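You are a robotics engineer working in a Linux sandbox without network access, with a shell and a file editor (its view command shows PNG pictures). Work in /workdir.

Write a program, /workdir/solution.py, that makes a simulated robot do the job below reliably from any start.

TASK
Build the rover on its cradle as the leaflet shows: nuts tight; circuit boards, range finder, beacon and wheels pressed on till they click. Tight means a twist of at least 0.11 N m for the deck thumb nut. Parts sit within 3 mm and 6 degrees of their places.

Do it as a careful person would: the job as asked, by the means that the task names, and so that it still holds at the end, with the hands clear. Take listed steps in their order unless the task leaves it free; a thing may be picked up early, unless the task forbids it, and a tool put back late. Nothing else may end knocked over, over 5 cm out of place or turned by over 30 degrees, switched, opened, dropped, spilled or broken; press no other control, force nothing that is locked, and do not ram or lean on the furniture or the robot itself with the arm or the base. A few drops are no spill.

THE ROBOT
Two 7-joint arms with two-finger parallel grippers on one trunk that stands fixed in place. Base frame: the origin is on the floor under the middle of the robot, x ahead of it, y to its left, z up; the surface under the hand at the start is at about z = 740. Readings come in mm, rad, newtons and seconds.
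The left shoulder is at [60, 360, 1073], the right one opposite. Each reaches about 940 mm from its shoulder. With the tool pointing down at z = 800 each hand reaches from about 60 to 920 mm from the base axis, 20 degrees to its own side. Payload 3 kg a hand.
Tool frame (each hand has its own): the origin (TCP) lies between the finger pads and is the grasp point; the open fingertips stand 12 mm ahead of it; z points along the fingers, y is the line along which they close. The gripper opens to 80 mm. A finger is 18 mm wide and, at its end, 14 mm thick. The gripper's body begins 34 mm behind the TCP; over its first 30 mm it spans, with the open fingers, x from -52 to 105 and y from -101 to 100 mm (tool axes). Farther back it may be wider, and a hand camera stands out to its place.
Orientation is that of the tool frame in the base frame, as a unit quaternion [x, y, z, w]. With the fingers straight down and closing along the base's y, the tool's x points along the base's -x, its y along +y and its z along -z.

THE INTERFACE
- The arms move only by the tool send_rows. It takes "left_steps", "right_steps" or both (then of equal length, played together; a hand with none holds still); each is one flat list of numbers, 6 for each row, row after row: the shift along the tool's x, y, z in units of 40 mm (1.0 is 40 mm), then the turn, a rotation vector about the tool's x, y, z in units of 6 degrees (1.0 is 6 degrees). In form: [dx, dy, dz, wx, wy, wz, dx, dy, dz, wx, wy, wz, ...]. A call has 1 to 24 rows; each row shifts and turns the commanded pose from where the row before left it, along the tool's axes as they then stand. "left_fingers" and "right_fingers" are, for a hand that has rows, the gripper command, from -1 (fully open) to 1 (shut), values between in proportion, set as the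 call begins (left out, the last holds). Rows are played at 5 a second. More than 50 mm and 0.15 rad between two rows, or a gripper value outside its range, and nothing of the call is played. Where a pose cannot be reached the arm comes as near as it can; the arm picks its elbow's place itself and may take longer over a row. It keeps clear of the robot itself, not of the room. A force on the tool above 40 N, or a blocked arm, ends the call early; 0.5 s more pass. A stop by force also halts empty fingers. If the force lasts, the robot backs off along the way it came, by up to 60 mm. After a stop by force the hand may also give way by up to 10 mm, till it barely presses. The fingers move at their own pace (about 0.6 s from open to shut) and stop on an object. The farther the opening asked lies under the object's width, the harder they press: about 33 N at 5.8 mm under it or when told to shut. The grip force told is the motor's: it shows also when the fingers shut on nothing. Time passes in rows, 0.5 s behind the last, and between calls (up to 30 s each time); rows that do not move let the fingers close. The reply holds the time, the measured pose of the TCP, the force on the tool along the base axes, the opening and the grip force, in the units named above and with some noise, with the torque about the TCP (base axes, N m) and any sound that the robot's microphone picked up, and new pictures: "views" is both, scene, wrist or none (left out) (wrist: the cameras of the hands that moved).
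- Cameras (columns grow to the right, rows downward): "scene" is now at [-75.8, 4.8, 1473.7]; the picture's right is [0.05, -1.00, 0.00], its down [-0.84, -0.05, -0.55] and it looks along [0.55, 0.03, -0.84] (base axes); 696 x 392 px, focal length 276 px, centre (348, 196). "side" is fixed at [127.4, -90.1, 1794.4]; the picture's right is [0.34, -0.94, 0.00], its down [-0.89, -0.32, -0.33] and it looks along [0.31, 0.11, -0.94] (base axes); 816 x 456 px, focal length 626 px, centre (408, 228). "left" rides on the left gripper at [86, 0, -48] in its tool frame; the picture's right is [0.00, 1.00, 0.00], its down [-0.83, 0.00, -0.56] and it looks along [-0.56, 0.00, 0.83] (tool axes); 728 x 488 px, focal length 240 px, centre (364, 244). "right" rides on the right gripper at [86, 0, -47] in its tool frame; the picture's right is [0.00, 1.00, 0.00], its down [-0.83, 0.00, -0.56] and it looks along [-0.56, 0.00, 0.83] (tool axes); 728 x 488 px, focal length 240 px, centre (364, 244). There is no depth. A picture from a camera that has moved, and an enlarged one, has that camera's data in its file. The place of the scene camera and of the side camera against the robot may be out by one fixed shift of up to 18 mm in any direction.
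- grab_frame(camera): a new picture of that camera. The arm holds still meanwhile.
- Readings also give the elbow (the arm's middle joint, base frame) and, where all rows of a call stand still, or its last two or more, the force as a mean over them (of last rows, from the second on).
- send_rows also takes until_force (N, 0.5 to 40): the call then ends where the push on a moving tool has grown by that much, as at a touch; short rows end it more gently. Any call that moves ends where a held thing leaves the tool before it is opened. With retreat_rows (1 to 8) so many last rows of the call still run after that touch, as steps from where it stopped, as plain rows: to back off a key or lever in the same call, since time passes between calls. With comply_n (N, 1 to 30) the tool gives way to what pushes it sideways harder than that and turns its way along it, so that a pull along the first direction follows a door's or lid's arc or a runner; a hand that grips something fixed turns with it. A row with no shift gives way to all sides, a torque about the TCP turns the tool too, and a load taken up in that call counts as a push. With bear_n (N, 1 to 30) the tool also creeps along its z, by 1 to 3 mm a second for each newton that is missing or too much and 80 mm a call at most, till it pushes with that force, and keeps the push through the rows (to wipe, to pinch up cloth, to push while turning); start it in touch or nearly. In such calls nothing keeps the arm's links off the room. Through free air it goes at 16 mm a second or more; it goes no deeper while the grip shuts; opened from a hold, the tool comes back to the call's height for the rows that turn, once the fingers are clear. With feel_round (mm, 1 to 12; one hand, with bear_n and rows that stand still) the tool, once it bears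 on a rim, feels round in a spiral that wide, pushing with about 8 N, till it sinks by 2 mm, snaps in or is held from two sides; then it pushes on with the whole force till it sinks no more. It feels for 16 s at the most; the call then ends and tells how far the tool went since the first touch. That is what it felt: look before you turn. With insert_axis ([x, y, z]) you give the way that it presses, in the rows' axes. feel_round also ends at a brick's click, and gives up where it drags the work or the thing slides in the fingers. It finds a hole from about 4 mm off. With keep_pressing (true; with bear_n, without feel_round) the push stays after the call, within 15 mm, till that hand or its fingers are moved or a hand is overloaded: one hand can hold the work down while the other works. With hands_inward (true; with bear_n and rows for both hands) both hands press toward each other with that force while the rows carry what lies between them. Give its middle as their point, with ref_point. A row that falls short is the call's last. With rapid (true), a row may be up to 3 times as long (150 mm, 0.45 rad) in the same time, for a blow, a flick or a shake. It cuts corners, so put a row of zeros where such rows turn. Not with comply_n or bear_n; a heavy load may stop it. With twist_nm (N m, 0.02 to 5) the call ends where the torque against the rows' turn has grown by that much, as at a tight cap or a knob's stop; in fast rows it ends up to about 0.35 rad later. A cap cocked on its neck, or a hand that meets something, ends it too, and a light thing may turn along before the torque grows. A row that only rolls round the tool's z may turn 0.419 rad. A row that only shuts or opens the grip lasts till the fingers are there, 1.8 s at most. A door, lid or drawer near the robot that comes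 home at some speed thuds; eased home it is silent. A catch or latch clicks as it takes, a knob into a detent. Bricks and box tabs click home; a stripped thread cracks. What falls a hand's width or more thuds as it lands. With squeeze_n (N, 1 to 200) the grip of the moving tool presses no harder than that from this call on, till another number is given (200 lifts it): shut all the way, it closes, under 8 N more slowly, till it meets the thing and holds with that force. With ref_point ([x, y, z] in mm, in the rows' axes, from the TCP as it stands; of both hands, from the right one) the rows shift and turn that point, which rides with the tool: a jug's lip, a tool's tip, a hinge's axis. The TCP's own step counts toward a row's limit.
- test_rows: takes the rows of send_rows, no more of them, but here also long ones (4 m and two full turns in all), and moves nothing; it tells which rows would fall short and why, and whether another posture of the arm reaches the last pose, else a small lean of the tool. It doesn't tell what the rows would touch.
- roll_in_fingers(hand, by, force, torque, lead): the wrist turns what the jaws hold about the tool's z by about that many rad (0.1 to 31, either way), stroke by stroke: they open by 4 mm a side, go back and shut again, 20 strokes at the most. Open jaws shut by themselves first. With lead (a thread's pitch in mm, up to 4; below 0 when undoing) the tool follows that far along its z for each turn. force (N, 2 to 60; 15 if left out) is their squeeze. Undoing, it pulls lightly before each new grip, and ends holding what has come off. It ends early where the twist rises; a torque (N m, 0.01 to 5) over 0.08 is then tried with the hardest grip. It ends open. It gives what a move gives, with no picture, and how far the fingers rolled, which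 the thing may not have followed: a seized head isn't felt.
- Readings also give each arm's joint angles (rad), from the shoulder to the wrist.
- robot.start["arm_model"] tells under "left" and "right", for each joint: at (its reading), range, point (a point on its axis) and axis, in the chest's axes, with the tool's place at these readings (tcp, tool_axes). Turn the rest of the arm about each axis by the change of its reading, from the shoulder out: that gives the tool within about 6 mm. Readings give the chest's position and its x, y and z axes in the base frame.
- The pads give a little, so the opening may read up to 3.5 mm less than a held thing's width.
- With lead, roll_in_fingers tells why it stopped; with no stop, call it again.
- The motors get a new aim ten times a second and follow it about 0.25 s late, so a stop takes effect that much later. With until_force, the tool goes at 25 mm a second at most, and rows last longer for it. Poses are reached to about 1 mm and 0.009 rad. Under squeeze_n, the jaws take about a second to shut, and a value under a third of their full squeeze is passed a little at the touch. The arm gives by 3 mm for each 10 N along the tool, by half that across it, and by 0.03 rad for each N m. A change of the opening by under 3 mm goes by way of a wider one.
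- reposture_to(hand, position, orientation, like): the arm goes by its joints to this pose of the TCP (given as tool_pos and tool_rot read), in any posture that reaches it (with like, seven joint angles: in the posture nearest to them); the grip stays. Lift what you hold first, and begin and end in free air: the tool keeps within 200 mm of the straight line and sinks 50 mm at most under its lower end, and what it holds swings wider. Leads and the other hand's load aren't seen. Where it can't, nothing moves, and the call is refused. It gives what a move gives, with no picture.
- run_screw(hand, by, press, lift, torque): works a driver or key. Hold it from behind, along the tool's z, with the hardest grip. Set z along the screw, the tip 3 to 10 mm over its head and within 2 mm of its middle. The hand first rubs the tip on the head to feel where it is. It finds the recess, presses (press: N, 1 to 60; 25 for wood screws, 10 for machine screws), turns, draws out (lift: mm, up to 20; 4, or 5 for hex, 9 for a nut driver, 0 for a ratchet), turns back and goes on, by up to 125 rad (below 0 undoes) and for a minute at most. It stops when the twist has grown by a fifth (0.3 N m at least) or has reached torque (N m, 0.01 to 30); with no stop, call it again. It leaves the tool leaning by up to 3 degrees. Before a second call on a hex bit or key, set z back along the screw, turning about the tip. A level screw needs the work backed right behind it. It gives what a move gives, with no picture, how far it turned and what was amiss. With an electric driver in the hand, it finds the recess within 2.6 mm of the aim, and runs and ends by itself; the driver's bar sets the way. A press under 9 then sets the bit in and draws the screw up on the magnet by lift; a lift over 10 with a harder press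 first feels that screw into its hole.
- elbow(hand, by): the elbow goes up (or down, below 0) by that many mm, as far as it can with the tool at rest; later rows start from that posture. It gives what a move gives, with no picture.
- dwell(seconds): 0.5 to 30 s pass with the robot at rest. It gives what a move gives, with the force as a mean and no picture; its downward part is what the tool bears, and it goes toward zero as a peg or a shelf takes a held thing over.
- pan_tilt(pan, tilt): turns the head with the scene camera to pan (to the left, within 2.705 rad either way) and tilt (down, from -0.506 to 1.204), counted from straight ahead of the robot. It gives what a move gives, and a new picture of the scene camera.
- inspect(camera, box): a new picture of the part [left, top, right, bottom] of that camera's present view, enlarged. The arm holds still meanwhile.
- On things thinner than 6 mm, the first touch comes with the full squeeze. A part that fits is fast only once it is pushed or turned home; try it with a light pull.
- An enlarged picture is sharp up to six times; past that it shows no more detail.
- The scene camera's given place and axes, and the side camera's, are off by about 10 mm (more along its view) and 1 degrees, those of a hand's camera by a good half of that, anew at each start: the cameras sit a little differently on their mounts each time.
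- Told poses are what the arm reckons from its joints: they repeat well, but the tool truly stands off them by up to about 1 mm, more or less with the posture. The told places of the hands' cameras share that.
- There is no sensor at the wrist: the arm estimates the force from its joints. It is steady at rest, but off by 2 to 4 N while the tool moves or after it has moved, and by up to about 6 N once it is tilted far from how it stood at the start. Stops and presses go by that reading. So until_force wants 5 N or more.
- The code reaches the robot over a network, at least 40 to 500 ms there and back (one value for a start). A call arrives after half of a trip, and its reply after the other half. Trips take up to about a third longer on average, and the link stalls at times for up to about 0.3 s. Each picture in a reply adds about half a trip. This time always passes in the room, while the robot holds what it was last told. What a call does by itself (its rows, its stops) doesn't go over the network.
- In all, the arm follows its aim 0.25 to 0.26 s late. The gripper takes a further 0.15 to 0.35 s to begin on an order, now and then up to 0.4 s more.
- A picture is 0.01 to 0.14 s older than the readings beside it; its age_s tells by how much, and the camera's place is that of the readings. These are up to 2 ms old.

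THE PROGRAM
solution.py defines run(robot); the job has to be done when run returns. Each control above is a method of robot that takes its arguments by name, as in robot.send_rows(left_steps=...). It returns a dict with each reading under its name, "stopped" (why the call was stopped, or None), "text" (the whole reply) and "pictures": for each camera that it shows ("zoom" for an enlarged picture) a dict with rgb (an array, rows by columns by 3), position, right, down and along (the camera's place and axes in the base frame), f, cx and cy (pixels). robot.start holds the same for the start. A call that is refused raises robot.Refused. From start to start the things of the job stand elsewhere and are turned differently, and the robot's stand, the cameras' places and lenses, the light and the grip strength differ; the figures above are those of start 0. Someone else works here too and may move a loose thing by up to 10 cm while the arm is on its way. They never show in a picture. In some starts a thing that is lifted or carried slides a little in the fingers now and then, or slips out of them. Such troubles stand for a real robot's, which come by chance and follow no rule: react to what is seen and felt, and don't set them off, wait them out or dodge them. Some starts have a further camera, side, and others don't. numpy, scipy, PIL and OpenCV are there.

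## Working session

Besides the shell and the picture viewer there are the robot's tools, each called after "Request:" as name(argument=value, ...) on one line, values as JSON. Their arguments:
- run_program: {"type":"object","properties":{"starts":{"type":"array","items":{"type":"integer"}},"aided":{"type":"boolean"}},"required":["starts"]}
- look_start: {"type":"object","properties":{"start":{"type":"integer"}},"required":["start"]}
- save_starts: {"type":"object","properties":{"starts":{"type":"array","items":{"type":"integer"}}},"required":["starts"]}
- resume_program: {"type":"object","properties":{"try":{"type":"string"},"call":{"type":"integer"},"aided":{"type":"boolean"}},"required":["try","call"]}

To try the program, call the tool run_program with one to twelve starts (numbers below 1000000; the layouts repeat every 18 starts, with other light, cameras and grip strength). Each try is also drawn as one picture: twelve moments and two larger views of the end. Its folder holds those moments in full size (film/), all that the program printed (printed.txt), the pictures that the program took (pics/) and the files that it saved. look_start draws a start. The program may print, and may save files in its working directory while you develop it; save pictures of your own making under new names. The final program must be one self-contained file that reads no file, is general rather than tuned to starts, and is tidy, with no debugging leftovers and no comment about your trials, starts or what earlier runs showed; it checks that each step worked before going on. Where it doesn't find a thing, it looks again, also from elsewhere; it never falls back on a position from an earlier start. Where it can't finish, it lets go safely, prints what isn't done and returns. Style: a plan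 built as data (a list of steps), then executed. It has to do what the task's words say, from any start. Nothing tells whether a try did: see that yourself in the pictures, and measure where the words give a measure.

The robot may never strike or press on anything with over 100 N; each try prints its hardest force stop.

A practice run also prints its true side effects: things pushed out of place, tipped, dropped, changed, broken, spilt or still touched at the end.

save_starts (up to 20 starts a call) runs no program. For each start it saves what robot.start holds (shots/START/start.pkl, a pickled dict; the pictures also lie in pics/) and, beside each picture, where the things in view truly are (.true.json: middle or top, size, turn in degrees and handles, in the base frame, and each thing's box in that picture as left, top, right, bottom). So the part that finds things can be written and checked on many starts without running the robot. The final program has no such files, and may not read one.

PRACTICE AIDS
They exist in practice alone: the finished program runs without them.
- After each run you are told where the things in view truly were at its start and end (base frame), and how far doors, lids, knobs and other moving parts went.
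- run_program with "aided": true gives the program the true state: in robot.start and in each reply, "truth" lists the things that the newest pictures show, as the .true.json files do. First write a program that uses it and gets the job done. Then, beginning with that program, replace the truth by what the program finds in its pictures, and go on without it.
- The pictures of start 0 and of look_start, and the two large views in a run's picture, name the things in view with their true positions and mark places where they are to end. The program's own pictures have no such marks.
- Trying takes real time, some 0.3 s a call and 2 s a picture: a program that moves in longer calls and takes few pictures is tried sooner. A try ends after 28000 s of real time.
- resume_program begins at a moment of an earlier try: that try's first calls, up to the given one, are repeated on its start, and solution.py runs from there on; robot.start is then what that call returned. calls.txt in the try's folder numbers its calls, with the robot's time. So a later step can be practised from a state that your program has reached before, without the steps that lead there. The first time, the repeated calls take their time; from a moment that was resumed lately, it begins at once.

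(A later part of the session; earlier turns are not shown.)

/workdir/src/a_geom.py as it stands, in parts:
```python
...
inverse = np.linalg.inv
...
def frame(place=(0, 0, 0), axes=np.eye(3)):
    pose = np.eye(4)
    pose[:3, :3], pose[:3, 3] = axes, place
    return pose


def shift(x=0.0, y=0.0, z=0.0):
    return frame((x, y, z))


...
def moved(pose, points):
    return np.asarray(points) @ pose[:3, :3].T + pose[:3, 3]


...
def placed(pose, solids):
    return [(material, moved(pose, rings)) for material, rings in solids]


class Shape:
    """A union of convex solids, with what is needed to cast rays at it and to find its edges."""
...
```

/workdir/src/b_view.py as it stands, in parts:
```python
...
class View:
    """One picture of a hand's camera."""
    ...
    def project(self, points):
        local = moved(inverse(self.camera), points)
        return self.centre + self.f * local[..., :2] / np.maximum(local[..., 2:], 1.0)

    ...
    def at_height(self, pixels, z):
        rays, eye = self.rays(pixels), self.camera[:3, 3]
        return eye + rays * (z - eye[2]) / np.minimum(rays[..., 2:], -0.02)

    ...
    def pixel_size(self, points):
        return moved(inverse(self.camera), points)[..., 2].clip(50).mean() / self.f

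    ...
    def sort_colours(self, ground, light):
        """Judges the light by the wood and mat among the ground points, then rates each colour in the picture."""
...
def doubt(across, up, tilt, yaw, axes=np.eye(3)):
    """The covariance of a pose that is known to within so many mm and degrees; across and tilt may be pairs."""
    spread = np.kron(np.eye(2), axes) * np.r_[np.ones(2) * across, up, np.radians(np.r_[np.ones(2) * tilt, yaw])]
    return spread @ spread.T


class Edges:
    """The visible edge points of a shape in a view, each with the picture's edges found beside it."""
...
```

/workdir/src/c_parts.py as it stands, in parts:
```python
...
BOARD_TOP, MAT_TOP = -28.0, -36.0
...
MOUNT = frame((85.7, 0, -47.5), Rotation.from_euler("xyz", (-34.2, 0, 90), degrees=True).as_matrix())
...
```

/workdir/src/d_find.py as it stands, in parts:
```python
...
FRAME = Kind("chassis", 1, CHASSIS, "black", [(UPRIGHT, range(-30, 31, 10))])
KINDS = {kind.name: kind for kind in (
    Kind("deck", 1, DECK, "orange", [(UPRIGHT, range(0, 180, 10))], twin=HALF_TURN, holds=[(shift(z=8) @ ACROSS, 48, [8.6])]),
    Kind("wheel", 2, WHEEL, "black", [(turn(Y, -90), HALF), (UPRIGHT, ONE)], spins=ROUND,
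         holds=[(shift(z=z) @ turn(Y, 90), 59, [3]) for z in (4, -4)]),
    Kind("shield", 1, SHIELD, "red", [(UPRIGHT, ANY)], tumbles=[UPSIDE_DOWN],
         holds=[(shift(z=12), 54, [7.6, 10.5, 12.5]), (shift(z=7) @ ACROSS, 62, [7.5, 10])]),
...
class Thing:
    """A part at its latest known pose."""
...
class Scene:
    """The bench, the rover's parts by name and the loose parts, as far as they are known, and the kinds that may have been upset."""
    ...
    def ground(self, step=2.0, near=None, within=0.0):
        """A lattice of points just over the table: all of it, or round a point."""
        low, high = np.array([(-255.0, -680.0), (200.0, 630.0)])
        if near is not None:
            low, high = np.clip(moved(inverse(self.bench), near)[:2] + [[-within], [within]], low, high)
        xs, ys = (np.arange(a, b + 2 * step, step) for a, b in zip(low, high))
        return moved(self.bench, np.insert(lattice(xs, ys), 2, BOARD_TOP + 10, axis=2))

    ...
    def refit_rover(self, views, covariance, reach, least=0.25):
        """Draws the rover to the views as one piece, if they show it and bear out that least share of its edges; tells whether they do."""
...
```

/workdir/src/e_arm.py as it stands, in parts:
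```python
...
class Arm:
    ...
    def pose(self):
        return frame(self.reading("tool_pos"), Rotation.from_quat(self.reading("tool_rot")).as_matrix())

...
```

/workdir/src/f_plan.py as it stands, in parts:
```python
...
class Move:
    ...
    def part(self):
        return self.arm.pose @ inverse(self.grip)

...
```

```bash
cd /workdir && cat src/b_view.py
```

```text
# ----------------------------------------------------------------------------
# Pictures and the fitting of shapes to them
# ----------------------------------------------------------------------------

# For each material: the scatter of its hue, and its colours from shade to glare. Wood and mat lead with their usual one.
PALETTE = {
    "wood": (0.025, [(145, 115, 74), (205, 166, 110), (105, 82, 50), (72, 55, 33), (60, 41, 20), (42, 31, 17)]),
    "mat": (0.018, [(55, 72, 80), (84, 106, 116), (38, 50, 55), (24, 32, 35)]),
    "black": (0.035, [(11, 12, 11), (16, 13, 9), (29, 23, 14), (31, 29, 26), (41, 35, 27), (56, 53, 49)]),
    "yellow": (0.056, [(68, 45, 7), (73, 51, 16), (83, 54, 4), (154, 112, 15), (165, 122, 31), (172, 134, 50)]),
    "orange": (0.04, [(152, 61, 12), (149, 63, 20), (157, 70, 31), (149, 72, 40), (155, 83, 57), (167, 105, 81), (88, 36, 10)]),
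    "red": (0.048, [(71, 22, 16), (103, 22, 16), (97, 26, 20), (114, 44, 38), (114, 59, 53), (134, 95, 86)]),
    "green": (0.06, [(42, 69, 25), (53, 67, 28), (40, 85, 33), (39, 100, 38), (81, 114, 65)]),
    "blue": (0.05, [(22, 35, 49), (38, 43, 51), (18, 52, 75), (27, 52, 71), (36, 67, 106), (56, 79, 111), (75, 90, 109)]),
    "white": (0.03, [(160, 152, 131), (164, 161, 152), (225, 216, 192)]),
    "shade": (0.024, [(62, 60, 53), (84, 68, 46), (99, 84, 62), (101, 92, 76)]),
    "metal": (0.05, [(45, 42, 36), (81, 80, 74), (106, 84, 55), (125, 112, 87), (203, 196, 177)])}
TO_HUES = np.array([[1 / 3, 1, 0], [1 / 3, -1, -1], [1 / 3, 0, 1]], np.float32)


def tone(rgb):
    return np.log(np.asarray(rgb, np.float32) + 20)


def sample(image, pixels):
    maps = np.asarray(pixels, np.float32).reshape(len(pixels), -1, 2)
    values = cv2.remap(image, maps, None, cv2.INTER_LINEAR, borderMode=cv2.BORDER_REPLICATE)
    return values.reshape(np.shape(pixels)[:-1] + image.shape[2:])


class View:
    """One picture of a hand's camera."""

    def __init__(self, picture, tool, mount, opening):
        self.tool, self.camera, self.opening = tool, tool @ mount, opening
        self.hand = [(PALM, tool)] + [(FINGER, tool @ pose) for pose in finger_poses(opening)]
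        self.hiders, self.table = self.hand, None
        self.f, self.centre = picture["f"], np.array([picture["cx"], picture["cy"]]) - 0.5
        self.rgb, self.size = picture["rgb"], np.array(picture["rgb"].shape[1::-1])
        self.tones = cv2.GaussianBlur(tone(self.rgb), (0, 0), 0.9)
        self.grain = 1.5 * np.median(np.abs(np.diff(self.tones[::7], axis=1))) + 0.002

    def project(self, points):
        local = moved(inverse(self.camera), points)
        return self.centre + self.f * local[..., :2] / np.maximum(local[..., 2:], 1.0)

    def rays(self, pixels):
        flat = (np.asarray(pixels, float) - self.centre) / self.f
        return unit(np.concatenate([flat, np.ones_like(flat[..., :1])], -1)) @ self.camera[:3, :3].T

    def at_height(self, pixels, z):
        rays, eye = self.rays(pixels), self.camera[:3, 3]
        return eye + rays * (z - eye[2]) / np.minimum(rays[..., 2:], -0.02)

    def inside(self, pixels, margin=0):
        return ((pixels >= margin) & (pixels <= self.size - 1 - margin)).all(-1)

    def pixel_size(self, points):
        return moved(inverse(self.camera), points)[..., 2].clip(50).mean() / self.f

    def cast(self, shape, pose, pixels):
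        return shape.cast(moved(inverse(pose), self.camera[:3, 3]), self.rays(pixels) @ pose[:3, :3])

    def free_depth(self, pixels):
        """How far each pixel's ray goes before something other than the sought thing stops it."""
        eye, rays, depth = self.camera[:3, 3], self.rays(pixels), np.full(len(pixels), np.inf)
        for shape, pose in self.hiders:
            toward = moved(pose, shape.middle) - eye
            if (rays @ toward).max(initial=0) ** 2 >= toward @ toward - shape.radius ** 2:
                depth = np.minimum(depth, shape.cast(moved(inverse(pose), eye), rays @ pose[:3, :3])[0])
        return depth

    def covered(self):
        """The pixels that the hand and the known things take up."""
        mask = np.zeros(self.size[::-1], np.uint8)
        for shape, pose in self.hiders:
            for hull in shape.hulls:
                pixels = self.project(moved(pose, hull)).clip(-9000, 9000).astype(np.int32)
                if (moved(inverse(self.camera) @ pose, hull)[:, 2] > 1).any():
                    cv2.fillConvexPoly(mask, cv2.convexHull(pixels), 1)
        return cv2.dilate(mask, np.ones((5, 5), np.uint8))

    def sort_colours(self, ground, light):
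        """Judges the light by the wood and mat among the ground points, then rates each colour in the picture."""
        pixels = self.project(ground)
        pixels = pixels[self.inside(pixels)][:30000]
        usual = tone([PALETTE[name][1][0] for name in ("wood", "mat")])
        lights = (sample(self.tones, pixels)[:, None] - usual).reshape(-1, 3) if len(pixels) else np.zeros((0, 3))
        for tolerance in (0.15, 0.08, 0.05):
            alike = lights[np.linalg.norm((lights - light) @ TO_HUES[:, 1:], axis=1) < tolerance]
            if len(alike) > 0.05 * len(pixels):
                light = np.median(alike @ TO_HUES, axis=0) @ np.linalg.inv(TO_HUES)
        levels = ((cv2.GaussianBlur(self.tones, (0, 0), 0.8) - tone(0)) / 0.025).astype(np.int32)
        codes = (levels[..., 0] << 14) + (levels[..., 1] << 7) + levels[..., 2]
        present = np.bincount(codes.ravel()) > 0
        self.codes = (np.cumsum(present, dtype=np.int32) - 1)[codes]
        hues = ((((np.flatnonzero(present)[:, None] >> [14, 7, 0]) & 127) + 0.5) * 0.025 + tone(0)) @ TO_HUES
        density = []
        for scatter, colours in PALETTE.values():
            scatter = np.hypot(scatter, 0.015 + self.grain)
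            apart = (hues[:, None] - np.minimum(tone(colours) + light, tone(255)) @ TO_HUES) / [0.22, scatter, scatter]
            density.append((1 + (apart ** 2).sum(2).min(1) / 8) ** -5.5 * (0.04 / scatter) ** 2)
        density = np.array(density)
        rivalry = np.where(np.arange(len(density)) <= MAT, 2.0, 0.3)[:, None] * density
        rivals = np.array([np.delete(rivalry, [i, METAL], 0).max(0) for i in range(len(density))])
        self.table = np.vstack([density / (density + rivals + 0.002), np.full(len(hues), 0.5)]).T.astype(np.float32)
        self.table[:, SHADE] = self.table[:, [WHITE, SHADE]].max(1)
        self.table[:, METAL] = 0.6 * (density[METAL] / (density[METAL] + 0.01)) * (1 - 0.5 * self.table[:, :2].max(1))
        return light

    def likeness(self, pixels, material=slice(None)):
        """From 0 to 1: how much the pixels look like a material, or like each."""
        x, y = np.moveaxis(np.round(pixels).clip(0, self.size - 1).astype(int), -1, 0)
        return self.table[self.codes[y, x], material]


def doubt(across, up, tilt, yaw, axes=np.eye(3)):
    """The covariance of a pose that is known to within so many mm and degrees; across and tilt may be pairs."""
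    spread = np.kron(np.eye(2), axes) * np.r_[np.ones(2) * across, up, np.radians(np.r_[np.ones(2) * tilt, yaw])]
    return spread @ spread.T


class Edges:
    """The visible edge points of a shape in a view, each with the picture's edges found beside it."""

    def __init__(self, view, shape, pose, reach):
        self.view = view
        eye = view.camera[:3, 3]
        scale = view.pixel_size(moved(pose, shape.corners))
        points, along = shape.outline(moved(inverse(pose), eye), 4 * scale)
        world = moved(pose, points)
        pixels = view.project(world)
        world, along, pixels = (values[view.inside(pixels, 3)] for values in (world, along, pixels))
        across = unit(view.project(world + 0.1 * along @ pose[:3, :3].T) - pixels)[:, ::-1] * [1, -1]
        distance = np.linalg.norm(world - eye, axis=1)
        (depth_a, face_a), (depth_b, face_b) = (view.cast(shape, pose, pixels + s * across) for s in (-0.8, 0.8))
        kinds = shape.looks(np.c_[face_a, face_b], pose)
        creased = (shape.normals[face_a] * shape.normals[face_b]).sum(1) < 0.9
        keep = np.maximum(depth_a, depth_b) > distance - 0.4 - 3 * scale
        keep &= np.where((kinds < 0).any(1), (kinds >= 0).any(1), creased | (shape.materials[face_a] != shape.materials[face_b]))
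        for s in (-1, 1):
            keep[keep] = view.free_depth(pixels[keep] + s * across[keep] * (2 + 0.3 / scale)) > distance[keep] - 1.5
        self.points, self.across, self.kinds, self.count = world[keep], across[keep], kinds[keep], keep.sum()
        if self.count:
            local = moved(inverse(view.camera), self.points)
            self.scale = local[:, 2:] / view.f
            direction = np.c_[self.across, -(self.across * local[:, :2]).sum(1) / local[:, 2]] @ view.camera[:3, :3].T
            self.slopes = np.c_[direction, np.cross(self.points - pose[:3, 3], direction)]
            self.noise = (0.05 + 0.5 * scale) ** 2 * (1 + self.count / 60)
            self.bias = doubt(0.1, 0.1, 0.1, 0.1)
            self.bias[:3, :3] += np.outer(pose[:3, 3] - eye, pose[:3, 3] - eye) * (0.15 / shape.radius) ** 2
            self.search(pixels[keep], max(reach / scale, 4.0))

    def search(self, pixels, reach):
        """Keeps the four likeliest edges on the line across each point."""
        view, across = self.view, self.across
        steps = np.arange(-np.ceil(reach) - 2, np.ceil(reach) + 3)
        line = pixels[:, None] + steps[:, None] * across[:, None]
        aside = (across[:, ::-1] * [1, -1])[:, None]
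        tones = sum(sample(view.tones, line + k * aside) for k in (-2, 0, 2)) / 3
        slope = np.linalg.norm(tones[:, 2:] - tones[:, :-2], axis=2) / 2
        before, here, after = slope[:, :-2], slope[:, 1:-1], slope[:, 2:]
        peak = (here > before) & (here >= after)
        offsets = steps[2:-2] + np.where(peak, 0.5 * (after - before) / np.maximum(2 * here - before - after, 1e-6), 0)
        strength = (here - 1.5 * view.grain).clip(0)
        strength = peak * strength / (strength + 0.03) * view.inside(line[:, 2:-2], 2)
        strength *= np.minimum(1, 1.5 * here / cv2.dilate(here, np.ones((1, 9), np.uint8)).clip(1e-6))
        if view.table is not None:
            strength *= self.colour_support(line[:, 2:-2])
        best = np.argsort(-strength * np.exp(-0.5 * (offsets / reach) ** 2), axis=1)[:, :4]
        self.strength = np.take_along_axis(strength, best, 1)
        self.offsets = np.take_along_axis(offsets, best, 1) * self.scale

    def colour_support(self, line):
        """How well the colours on both sides of each place on the lines suit the expected materials."""
        support = np.ones(line.shape[:2])
        for side, sign in enumerate((-1, 1)):
            own, other = self.kinds[:, [side]], self.kinds[:, [1 - side]]
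            pixels = line + sign * 3 * self.across[:, None]
            support *= np.where(own >= 0, np.minimum(1, 0.25 + 1.5 * self.view.likeness(pixels, own)),
                                1 - 0.6 * self.view.likeness(pixels, other) * (other < METAL))
        return support

    def match(self, twists, spread):
        """For each twist of the pose and each point: the miss in mm that is left, and how well it is borne out."""
        miss = self.offsets - (twists @ self.slopes.T)[..., None]
        share = self.strength * np.exp(-0.5 * (miss / np.maximum(spread, 0.9 * self.scale)) ** 2)
        total = share.sum(2)
        return (share * miss).sum(2) / (total + 1e-9), total / (total + 0.25)


def fit(sights, pose, covariance, reach, expected=None):
    """Draws the pose to where the shapes' edges are in the views; sights lists (view, shape).

    Each stage halves the reach, and follows several first guesses side by side.
    Gives the pose and the share of the edges that the pictures bear out.
    """
    expected, prior, support = pose if expected is None else expected, inverse(covariance), 0.0
    around = np.radians(range(0, 360, 45))
    guesses = np.zeros((len(around) + 1, 6))
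    guesses[1:, :3] = np.c_[np.cos(around), np.sin(around)] @ sights[-1][0].camera[:3, :2].T
    for span in reach / 2 ** np.arange(np.ceil(np.log2(max(reach / 0.6, 1))) + 1):
        seen = [edges for edges in (Edges(view, shape, pose, span) for view, shape in sights) if edges.count > 5]
        if not seen:
            break
        twists, home = 0.6 * span * guesses, twist_between(pose, expected)
        for spread in span * np.array([0.5, 0.4, 0.3, 0.25, 0.2, 0.2]):
            information, pull = prior, ((home - twists) @ prior)[..., None]
            for edges in seen:
                miss, weight = edges.match(twists, spread)
                weighted = edges.slopes.T * weight[:, None] / edges.noise
                sure = weighted @ edges.slopes
                damping = inverse(np.eye(6) + sure @ edges.bias)
                information, pull = information + damping @ sure, pull + damping @ (weighted @ miss[..., None])
            twists = twists + np.linalg.solve(information, pull)[..., 0]
        supports = np.hstack([edges.match(twists, max(0.15 * span, 0.12))[1] for edges in seen]).mean(1)
        supports -= 0.01 * np.log1p(((twists - home) @ prior * (twists - home)).sum(1))
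        pose, support = nudged(pose, twists[supports.argmax()]), supports.max()
    return pose, support


def best_fit(sights, pose, covariance, reach, expected=None):
    """The best of several fits that set out from all round the pose."""
    expected = pose if expected is None else expected
    steps = np.vstack([np.zeros(3), np.eye(3), -np.eye(3)]) @ sights[-1][0].tool[:3, :3].T
    return max((fit(sights, shift(*0.8 * reach * step) @ pose, covariance, reach, expected) for step in steps),
               key=lambda result: result[1])


def belied(view, shape, pose):
    """Whether the view should show the shape at this pose, and does not."""
    edges = Edges(view, shape, pose, 1.0)
    return edges.count > 40 and edges.match(np.zeros((1, 6)), 0.3)[1].mean() < 0.25


def calibrate(views):
    """The camera's true mount, from pictures of the fingers at different openings with the arm at rest."""
    grid = np.arange(-18, 19, 2.0)
    offsets = np.array(list(itertools.product(grid, grid, grid)))
    pad = Shape(FINGER.solids[:1]).skin(4.0)
    greys, score = [cv2.GaussianBlur(view.tones.mean(2), (0, 0), 2) for view in views], 0
    for view, grey in zip(views, greys):
        view.hiders, view.camera = [], inverse(view.tool) @ view.camera
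        points = np.vstack([moved(pose, pad) for pose in finger_poses(view.opening)])
        darker = np.max(greys, axis=0) - grey
        score = score + sample(darker.clip(0, 0.5) - grey, view.project(points + offsets[:, None])).mean(1)
    sights = [(view, Shape([solid for pose in finger_poses(view.opening) for solid in placed(pose, FINGER.solids)]))
              for view in views]
    pose, support = fit(sights, shift(*offsets[score.argmax()]), doubt(8, 8, 1.5, 1.5), 4.0)
    return inverse(pose) @ views[0].camera, support
```

```bash
cd /workdir && ls runs/035_start282/ runs/035_start282/pics | tail -22 | tr '\n' ' '; ls runs/035_start282/*.pkl; cat runs/034_start282/pics/270_zoom.json; echo; ls runs/035_start282/my | tail -12 | tr '\n' ' '; ls dev; cat src/a_geom.py | sed -n 1,80p
```

```text
216_zoom.json 216_zoom.png 218_zoom.json 218_zoom.png 224_zoom.json 224_zoom.png 227_zoom.json 227_zoom.png 229_zoom.json 229_zoom.png 237_zoom.json 237_zoom.png 239_zoom.json 239_zoom.png 262_zoom.json 262_zoom.png 265_zoom.json 265_zoom.png 272_zoom.json 272_zoom.png 274_zoom.json 274_zoom.png runs/035_start282/state_108.pkl
runs/035_start282/state_130.pkl
runs/035_start282/state_151.pkl
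runs/035_start282/state_173.pkl
runs/035_start282/state_193.pkl
runs/035_start282/state_221.pkl
runs/035_start282/state_249.pkl
runs/035_start282/state_25.pkl
runs/035_start282/state_46.pkl
runs/035_start282/state_66.pkl
runs/035_start282/state_86.pkl
{"position": [558.1, -168.7, 908.1], "right": [-0.8587, 0.5123, -0.0002], "down": [0.4241, 0.7111, 0.5608], "along": [0.2875, 0.4815, -0.8279], "f": 510.2, "cx": 333.2, "cy": 72.1, "age_s": 0.034}
0225.fit 0225.pkl 0225.png 0227.fit 0227.pkl 0227.png 0234.fit 0234.pkl 0234.png 0236.fit 0236.pkl 0236.png all_survey.sh
build.sh
cfg.json
colours.py
corr.pkl
crop.py
diag.py
dlib.py
e1.py
e2.py
e3.py
e4.py
e5.py
ends.py
exp_askew.py
exp_flip.py
exp_roll.py
exp_roll2.py
final_v1.py
final_v2.py
hook.py
kin0.py
label.py
labels.pkl
layouts.py
lg.sh
m_chassis.py
m_parts.py
mounts.pkl
norm.pkl
nuts.py
nuts2.py
nutz.py
ov.py
palette.py
pfit.py
rv.sh
samples.pkl
slides.py
slips.py
spk.pkl
spk.py
sub.py
t.py
t2.py
t3.py
t4.py
t5.py
t6.py
t7.py
t_hand.py
t_plan.py
t_rand.py
t_survey.py
x1.py
xlib.py
"""Builds the rover on its cradle.

PLAN lists the leaflet's steps. Each part is found by fitting its shape to the pictures of the hands' cameras, gripped
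(first turned over or stood up, where it lies badly), lined up with its seat by sight and brought home by touch. A step
counts as done only once a click, the nut's twist or a picture says so.
"""

import contextlib
import itertools

import cv2
import numpy as np
from scipy.spatial.transform import Rotation

cv2.setNumThreads(1)

# ----------------------------------------------------------------------------
# Frames and solids (mm and degrees; a pose is a 4 x 4 matrix)
# ----------------------------------------------------------------------------

X, Y, Z = np.eye(3)
inverse = np.linalg.inv
MATERIALS = ["wood", "mat", "black", "yellow", "orange", "red", "green", "blue", "white", "shade", "metal", "hole"]
MAT, WHITE, SHADE, METAL = (MATERIALS.index(name) for name in ("mat", "white", "shade", "metal"))


def frame(place=(0, 0, 0), axes=np.eye(3)):
    pose = np.eye(4)
    pose[:3, :3], pose[:3, 3] = axes, place
    return pose


def shift(x=0.0, y=0.0, z=0.0):
    return frame((x, y, z))


def turn(axis, degrees):
    return frame(axes=Rotation.from_rotvec(np.radians(degrees) * np.asarray(axis, float)).as_matrix())


def moved(pose, points):
    return np.asarray(points) @ pose[:3, :3].T + pose[:3, 3]


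def carried(poses, points):
    """The points as each of many poses moves them."""
    return points @ poses[:, :3, :3].transpose(0, 2, 1) + poses[:, None, :3, 3]


def nudged(pose, twist):
    """The pose shifted by twist[:3] and turned about its own origin by twist[3:] (rad)."""
    return frame(pose[:3, 3] + twist[:3], Rotation.from_rotvec(twist[3:]).as_matrix() @ pose[:3, :3])


def twist_between(a, b):
    return np.r_[b[:3, 3] - a[:3, 3], Rotation.from_matrix(b[:3, :3] @ a[:3, :3].T).as_rotvec()]


def gap(a, b):
    """Distance and angle between two poses."""
    twist = twist_between(a, b)
    return np.linalg.norm(twist[:3]), np.degrees(np.linalg.norm(twist[3:]))


def tilt(pose):
    """How far the pose's z axis leans from the vertical, up or down."""
    return np.degrees(np.arccos(np.minimum(np.abs(pose[..., 2, 2]), 1)))


def unit(v):
    return v / np.maximum(np.linalg.norm(v, axis=-1, keepdims=True), 1e-9)


def lattice(xs, ys):
    return np.stack(np.meshgrid(xs, ys), -1)


def loft(material, rings, axis):
    """A convex solid through rings given as (outline, height along the axis)."""
    points = np.array([np.c_[outline, np.full(len(outline), height)] for outline, height in rings], float)
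```

```bash
cd /workdir && cat > dev/x282.py <<'EOF'
import glob, json, pickle, sys, os
import numpy as np, cv2
from PIL import Image
exec(''.join(open(f).read() for f in sorted(glob.glob('/workdir/src/[a-z]_*.py'))))
np.set_printoptions(precision=2, suppress=True, linewidth=200)
def pstr(T): return f"{T[:3,3]} {Rotation.from_matrix(T[:3,:3]).as_euler('xyz',degrees=True).round(1)}"
def load_scene(d):
    s = Scene(d['bench']); s.leaflet = d['leaflet']; K = dict(KINDS, chassis=FRAME)
    s.rover = {n: Thing(K[k], frame(p[:3, 3], Rotation.from_matrix(p[:3, :3]).as_matrix())) for n, (k, p) in d['rover'].items()}; s.loose = [Thing(K[k], p) for k, p in d['loose']]
    return s
R='/workdir/runs/035_start282/'
def told_offset(pk, pic):
    d=pickle.load(open(R+f'my/{pk}.pkl','rb')); j=json.load(open(R+f'pics/{pic}_zoom.json'))
    return d, moved(inverse(d['tool']), j['position'])
d, off = told_offset('0234', 272)
def view(n, scene, run='034_start282', opening=18.6):
    j=json.load(open(f'/workdir/runs/{run}/pics/{n}_zoom.json')); j['rgb']=np.array(Image.open(f'/workdir/runs/{run}/pics/{n}_zoom.png').convert('RGB'))
    axes = Rotation.from_matrix(np.array([j[k] for k in ("right", "down", "along")]).T).as_matrix()
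    A=axes @ MOUNT[:3, :3].T
    tool=frame(np.array(j['position'])-A@off, A)
    v=View(j, tool, d['mount'], opening)
    centre = v.at_height(v.size / 2, scene.bench[2, 3] + BOARD_TOP); width = v.pixel_size(centre) * v.size[0]
    v.sort_colours(scene.ground(width / 60, centre, width), d['light'])
    return v
def draw(v, scene, col=(0,255,0)):
    im=v.rgb.copy()
    parts=list(scene.rover.values()); old=scene.rover['chassis'].pose
    whole = Shape([solid for part in parts for solid in placed(inverse(old) @ part.pose, part.shape.solids)])
    v.hiders=v.hand
    e=Edges(v, whole, old, 1.0)
    for p in v.project(e.points): cv2.circle(im, tuple(np.round(p).astype(int)), 1, col, -1)
    return im
_fit=fit; SUP=[]
def fit(*a,**k):
    r=_fit(*a,**k); SUP.append(round(r[1],2)); return r
if __name__=='__main__':
    ims=[]
    for a,b in ((270,272),(278,280)):
        scene=load_scene(pickle.load(open(R+'state_221.pkl','rb'))['scene'])
        vs=[view(a,scene),view(b,scene)]
        print('tools',[v.tool[:3,3] for v in vs])
        for k in (1,2):
            SUP.clear(); s=scene.refit_rover(vs[:k], doubt(2, 1.5, 0.3, 0.6), 4); print(k,'narrow',s,SUP,pstr(scene.rover['chassis'].pose))
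            if not s:
                SUP.clear(); s=scene.refit_rover(vs[:k], doubt(6, 1.5, 0.3, 2), 12, .35); print(k,'wide',s,SUP,pstr(scene.rover['chassis'].pose))
            ims.append(draw(vs[k-1],scene))
        SUP.clear(); s=scene.refit_rover(vs, doubt(6, 1.5, 0.3, 2), 12, .35); print('wide',s,SUP,pstr(scene.rover['chassis'].pose))
    cv2.imwrite('/workdir/v/x282.png', np.vstack([np.hstack(ims[:2]),np.hstack(ims[2:])])[...,::-1])
EOF
python3 dev/x282.py
```

```text
tools [array([601.43, -94.67, 861.87]), array([600.64, -92.87, 829.05])]
1 narrow False [np.float64(0.17)] [529.88 -50.11 775.5 ] [-0.   0.   0.6]
1 wide True [np.float64(0.55), np.float64(0.55), np.float64(0.55), np.float64(0.55), np.float64(0.23), np.float64(0.23), np.float64(0.24)] [517.79 -54.26 775.81] [0.1 0.2 0.1]
2 narrow True [np.float64(0.55)] [517.87 -54.28 775.92] [-0.   0.1 -0.1]
wide True [np.float64(0.55), np.float64(0.55), np.float64(0.55), np.float64(0.55), np.float64(0.55), np.float64(0.55), np.float64(0.55)] [517.88 -54.27 775.93] [-0.   0.1 -0.1]
tools [array([600.47, -94.22, 862.41]), array([601.14, -95.67, 828.6 ])]
1 narrow False [np.float64(0.19)] [529.88 -50.11 775.5 ] [-0.   0.   0.6]
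1 wide True [np.float64(0.55), np.float64(0.56), np.float64(0.55), np.float64(0.55), np.float64(0.28), np.float64(0.24), np.float64(0.33)] [518.46 -54.63 776.  ] [ 0.1  0.1 -0.6]
2 narrow True [np.float64(0.52)] [518.41 -54.63 775.89] [ 0.   0.2 -0.6]
wide True [np.float64(0.52), np.float64(0.53), np.float64(0.52), np.float64(0.53), np.float64(0.52), np.float64(0.52), np.float64(0.52)] [518.41 -54.63 775.89] [ 0.   0.2 -0.6]
```

View /workdir/v/x282.png

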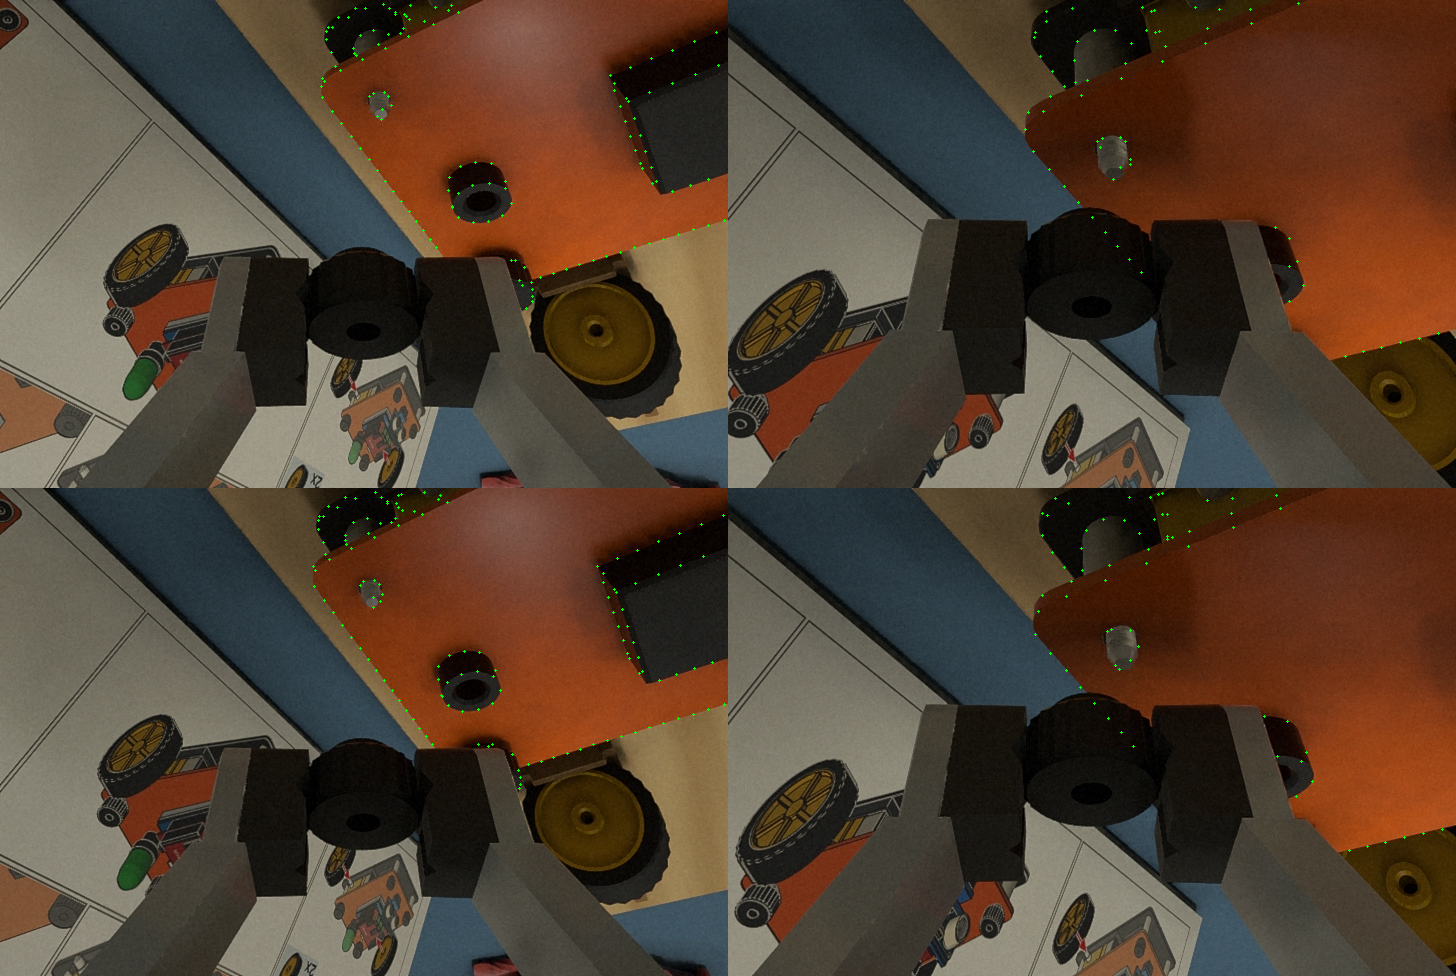

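```bash
cd /workdir && cat > dev/x282b.py <<'EOF'
__name__='x'
exec(open('/workdir/dev/x282.py').read())
for start in ((525,-54),(524,-53),(526,-55)):
    scene=load_scene(pickle.load(open(R+'state_221.pkl','rb'))['scene'])
    D=shift(*(np.array(start)-scene.rover['chassis'].pose[:2,3]))
    for p in scene.rover.values(): p.pose=D@p.pose
    scene.bench=D@scene.bench
    for a,b in ((270,272),(278,280)):
        vs=[view(a,scene),view(b,scene)]
        for k in (1,2):
            SUP.clear(); s=scene.refit_rover(vs[:k], doubt(2, 1.5, 0.3, 0.6), 4); print(start,a,k,'narrow',s,[float(x) for x in SUP],pstr(scene.rover['chassis'].pose))
            if not s:
                SUP.clear(); s=scene.refit_rover(vs[:k], doubt(6, 1.5, 0.3, 2), 12, .35); print(k,'wide',s,float(max(SUP)),pstr(scene.rover['chassis'].pose))
# first nut, left hand
d, off = told_offset('0205' if os.path.exists(R+'my/0205.pkl') else '0206', 237)
print(d['arm'])
for pics in ((234,237),):
    scene=load_scene(pickle.load(open(R+'state_193.pkl','rb'))['scene'])
    vs=[view(n,scene) for n in pics]; print([v.tool[:3,3] for v in vs])
    for v in vs:
        SUP.clear(); s=scene.refit_rover([v], doubt(6, 1.5, 0.3, 2), 12, .35); print('wide',s,float(max(SUP)),pstr(scene.rover['chassis'].pose))
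EOF
ls runs/035_start282/my | grep pkl | tail -9 | tr '\n' ' '; python3 dev/x282b.py; ls runs/034_start282/pics/*.png | tail -16 | xargs -n1 basename | tr '\n' ' '; grep -n inspect runs/034_start282/calls.txt | tail -16 | tr '\n' ';'
```

```text
0193.pkl 0196.pkl 0198.pkl 0205.pkl 0207.pkl 0225.pkl 0227.pkl 0234.pkl 0236.pkl (525, -54) 270 1 narrow True [0.31] [523.34 -54.93 776.23] [-0.1 -0.   0.2]
(525, -54) 270 2 narrow True [0.29] [523.48 -54.67 776.06] [-0.   0.1  0.2]
(525, -54) 278 1 narrow True [0.34] [523.39 -55.72 776.68] [-0.2  0.1 -0. ]
(525, -54) 278 2 narrow True [0.28] [523.82 -55.29 776.21] [-0.1  0.4 -0. ]
(524, -53) 270 1 narrow True [0.31] [523.44 -54.69 776.08] [-0.1  0.   0.1]
(524, -53) 270 2 narrow True [0.29] [523.36 -54.62 776.01] [-0.1 -0.   0.1]
(524, -53) 278 1 narrow True [0.35] [523.44 -55.67 776.64] [-0.2  0.1 -0. ]
(524, -53) 278 2 narrow True [0.27] [523.78 -55.32 776.24] [-0.1  0.4 -0. ]
(526, -55) 270 1 narrow True [0.3] [523.33 -55.01 776.29] [-0.1 -0.   0.2]
(526, -55) 270 2 narrow True [0.29] [523.53 -54.61 776.01] [-0.   0.1  0.2]
(526, -55) 278 1 narrow True [0.35] [523.42 -55.69 776.65] [-0.2  0.1 -0. ]
(526, -55) 278 2 narrow True [0.27] [523.74 -55.44 776.32] [-0.1  0.4 -0. ]
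left
[array([601.68, -15.27, 866.1 ]), array([602.97, -15.23, 832.62])]
wide True 0.55 [525.5  -54.08 775.4 ] [-0.2  0.  -0.4]
wide True 0.56 [525.44 -53.86 775.33] [-0.1  0.  -0.4]
199_zoom.png 203_zoom.png 205_zoom.png 214_zoom.png 216_zoom.png 222_zoom.png 225_zoom.png 227_zoom.png 234_zoom.png 237_zoom.png 260_zoom.png 262_zoom.png 270_zoom.png 272_zoom.png 278_zoom.png 280_zoom.png 172:172 267.6 s inspect;176:176 274.2 s inspect;178:178 276.3 s inspect;186:186 286.8 s inspect;188:188 288.9 s inspect;193:193 296.0 s inspect;196:196 301.6 s inspect;198:198 303.5 s inspect;205:205 310.2 s inspect;207:207 312.1 s inspect;225:225 525.7 s inspect;227:227 527.4 s inspect;234:234 535.9 s inspect;236:236 538.2 s inspect;242:242 553.6 s inspect;244:244 555.2 s inspect;
```

```bash
cd /workdir && cat > dev/sup.py <<'EOF'
import glob,re,sys,collections
import numpy as np
D=collections.defaultdict(list)
for f in sorted(f for p in sys.argv[1:] for f in glob.glob(f'/workdir/runs/{p}*/log.txt')):
    for part in open(f).read().split('=== ')[1:]:
        name=part.split(' after')[0].split()[-1]
        for v,s,no,d in re.findall(r'rover v\[(.*?)\] s=([-\d.]+)( NO)? d=\[(.*?)\]',part):
            D[name].append((float(s),bool(no),np.linalg.norm(np.array(d.split(),float)[:2])))
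for k,v in D.items():
    a=np.array(v); ok=a[a[:,1]==0]
    print(k,len(a),'NO',int(a[:,1].sum()),'support',np.percentile(ok[:,0],[0,1,5,25,50,95]).round(2),'shift',np.percentile(ok[:,2],[50,95,99,100]).round(1), '<.42:',(ok[:,0]<.42).mean().round(2))
EOF
ls -d runs/*/log.txt | cut -d/ -f2 | cut -c1-3 | uniq -c | tail -12 | tr '\n' ';'; echo; python3 dev/sup.py 02 03
```

```text
     12 021;      1 022;      1 023;      1 024;      2 025;      2 026;      2 027;     12 028;      1 029;      1 030;      1 031;      1 035;
battery 111 NO 0 support [0.45 0.48 0.54 0.6  0.63 0.68] shift [0.3 1.3 2.9 2.9] <.42: 0.0
motor 222 NO 0 support [0.48 0.51 0.6  0.63 0.65 0.68] shift [0.2 1.1 1.7 2.7] <.42: 0.0
spacer 450 NO 1 support [0.37 0.43 0.47 0.53 0.57 0.68] shift [0.4 1.3 2.2 4.7] <.42: 0.01
deck 162 NO 39 support [0.   0.   0.01 0.49 0.54 0.61] shift [ 0.4  4.9  8.  18.7] <.42: 0.13
nut 396 NO 110 support [0.25 0.33 0.43 0.49 0.54 0.7 ] shift [0.3 2.5 3.8 5.6] <.42: 0.04
controller 64 NO 0 support [0.48 0.49 0.56 0.62 0.66 0.7 ] shift [0.3 2.8 4.5 5.4] <.42: 0.0
shield 68 NO 2 support [0.4  0.4  0.42 0.48 0.52 0.58] shift [0.2 0.9 1.3 1.4] <.42: 0.06
beacon 62 NO 0 support [0.36 0.37 0.38 0.43 0.51 0.6 ] shift [0.2 0.9 1.4 1.6] <.42: 0.11
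finder 70 NO 0 support [0.4  0.41 0.43 0.47 0.5  0.6 ] shift [0.2 1.2 2.2 2.4] <.42: 0.03
wheel 124 NO 0 support [0.39 0.39 0.44 0.47 0.51 0.59] shift [0.4 1.4 2.1 2.2] <.42: 0.04
xcontroller 1 NO 0 support [0.5 0.5 0.5 0.5 0.5 0.5] shift [0.5 0.5 0.5 0.5] <.42: 0.0
xbattery 1 NO 0 support [0.53 0.53 0.53 0.53 0.53 0.53] shift [0. 0. 0. 0.] <.42: 0.0
```

```bash
cd /workdir && python3 dev/sup.py 028; cat > dev/sup2.py <<'EOF'
import glob,re,sys,collections
import numpy as np
C=collections.Counter()
for f in sorted(f for p in sys.argv[1:] for f in glob.glob(f'/workdir/runs/{p}*/log.txt')):
    for part in open(f).read().split('=== ')[1:]:
        name=part.split(' after')[0]
        r=re.findall(r'rover v\[(.*?)\] s=([-\d.]+)( NO)? d=\[(.*?)\]',part)
        if any(x[2] or float(x[1])<0.4 for x in r) and ('nut' in name or 'deck' in name):
            print(f.split('/')[3][-3:],name,re.findall(r'plan (\w+) \w+ direct=True.*?leave \[.*?\] \[(.*?)\]',part)[-1:],' | '.join(f"{len(x[0].split(','))}v {x[1]}{x[2]} {np.linalg.norm(np.array(x[3].split(),float)[:2]):.1f}" for x in r))
EOF
python3 dev/sup2.py 028 | cut -c1-210
```

```text
battery 36 NO 0 support [0.45 0.47 0.54 0.6  0.62 0.67] shift [0.4 1.3 2.3 2.9] <.42: 0.0
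motor 72 NO 0 support [0.49 0.52 0.61 0.62 0.65 0.67] shift [0.2 1.2 2.7 2.7] <.42: 0.0
spacer 145 NO 0 support [0.37 0.41 0.47 0.53 0.56 0.66] shift [0.4 1.3 1.7 4.7] <.42: 0.01
deck 36 NO 0 support [0.46 0.46 0.48 0.52 0.54 0.59] shift [0.3 1.5 2.  2.2] <.42: 0.0
nut 101 NO 8 support [0.34 0.38 0.45 0.49 0.54 0.7 ] shift [0.3 2.5 3.5 4.2] <.42: 0.02
controller 22 NO 0 support [0.56 0.56 0.56 0.62 0.65 0.69] shift [0.5 2.9 3.  3. ] <.42: 0.0
shield 22 NO 0 support [0.41 0.42 0.44 0.48 0.53 0.57] shift [0.2 0.8 1.2 1.4] <.42: 0.05
beacon 22 NO 0 support [0.36 0.36 0.37 0.43 0.49 0.6 ] shift [0.2 0.9 1.5 1.6] <.42: 0.14
finder 22 NO 0 support [0.41 0.41 0.42 0.5  0.56 0.61] shift [0.2 1.2 1.2 1.2] <.42: 0.05
wheel 44 NO 0 support [0.39 0.39 0.4  0.47 0.51 0.59] shift [0.4 1.3 1.9 2.2] <.42: 0.09
242 rear right nut [('right', '179.9  -0.  134.3')] 1v 0.52 1.6 | 2v 0.53 0.1 | 2v 0.04 NO 0.0 | 2v 0.04 NO 0.0 | 2v 0.05 NO 0.0 | 2v 0.04 NO 0.0 | 2v 0.00 NO 0.0 | 2v 0.05 NO 0.0 | 2v 0.05 NO 0.0 | 2v 0.00 NO 
245 front right nut [('right', ' 179.8   -0.3 -150.7')] 1v 0.46 2.4 | 2v 0.38 0.1
251 front left nut [('right', '179.9  -0.1 -30.7')] 2v 0.34 1.6 | 1v 0.71 0.8 | 2v 0.61 0.1
```

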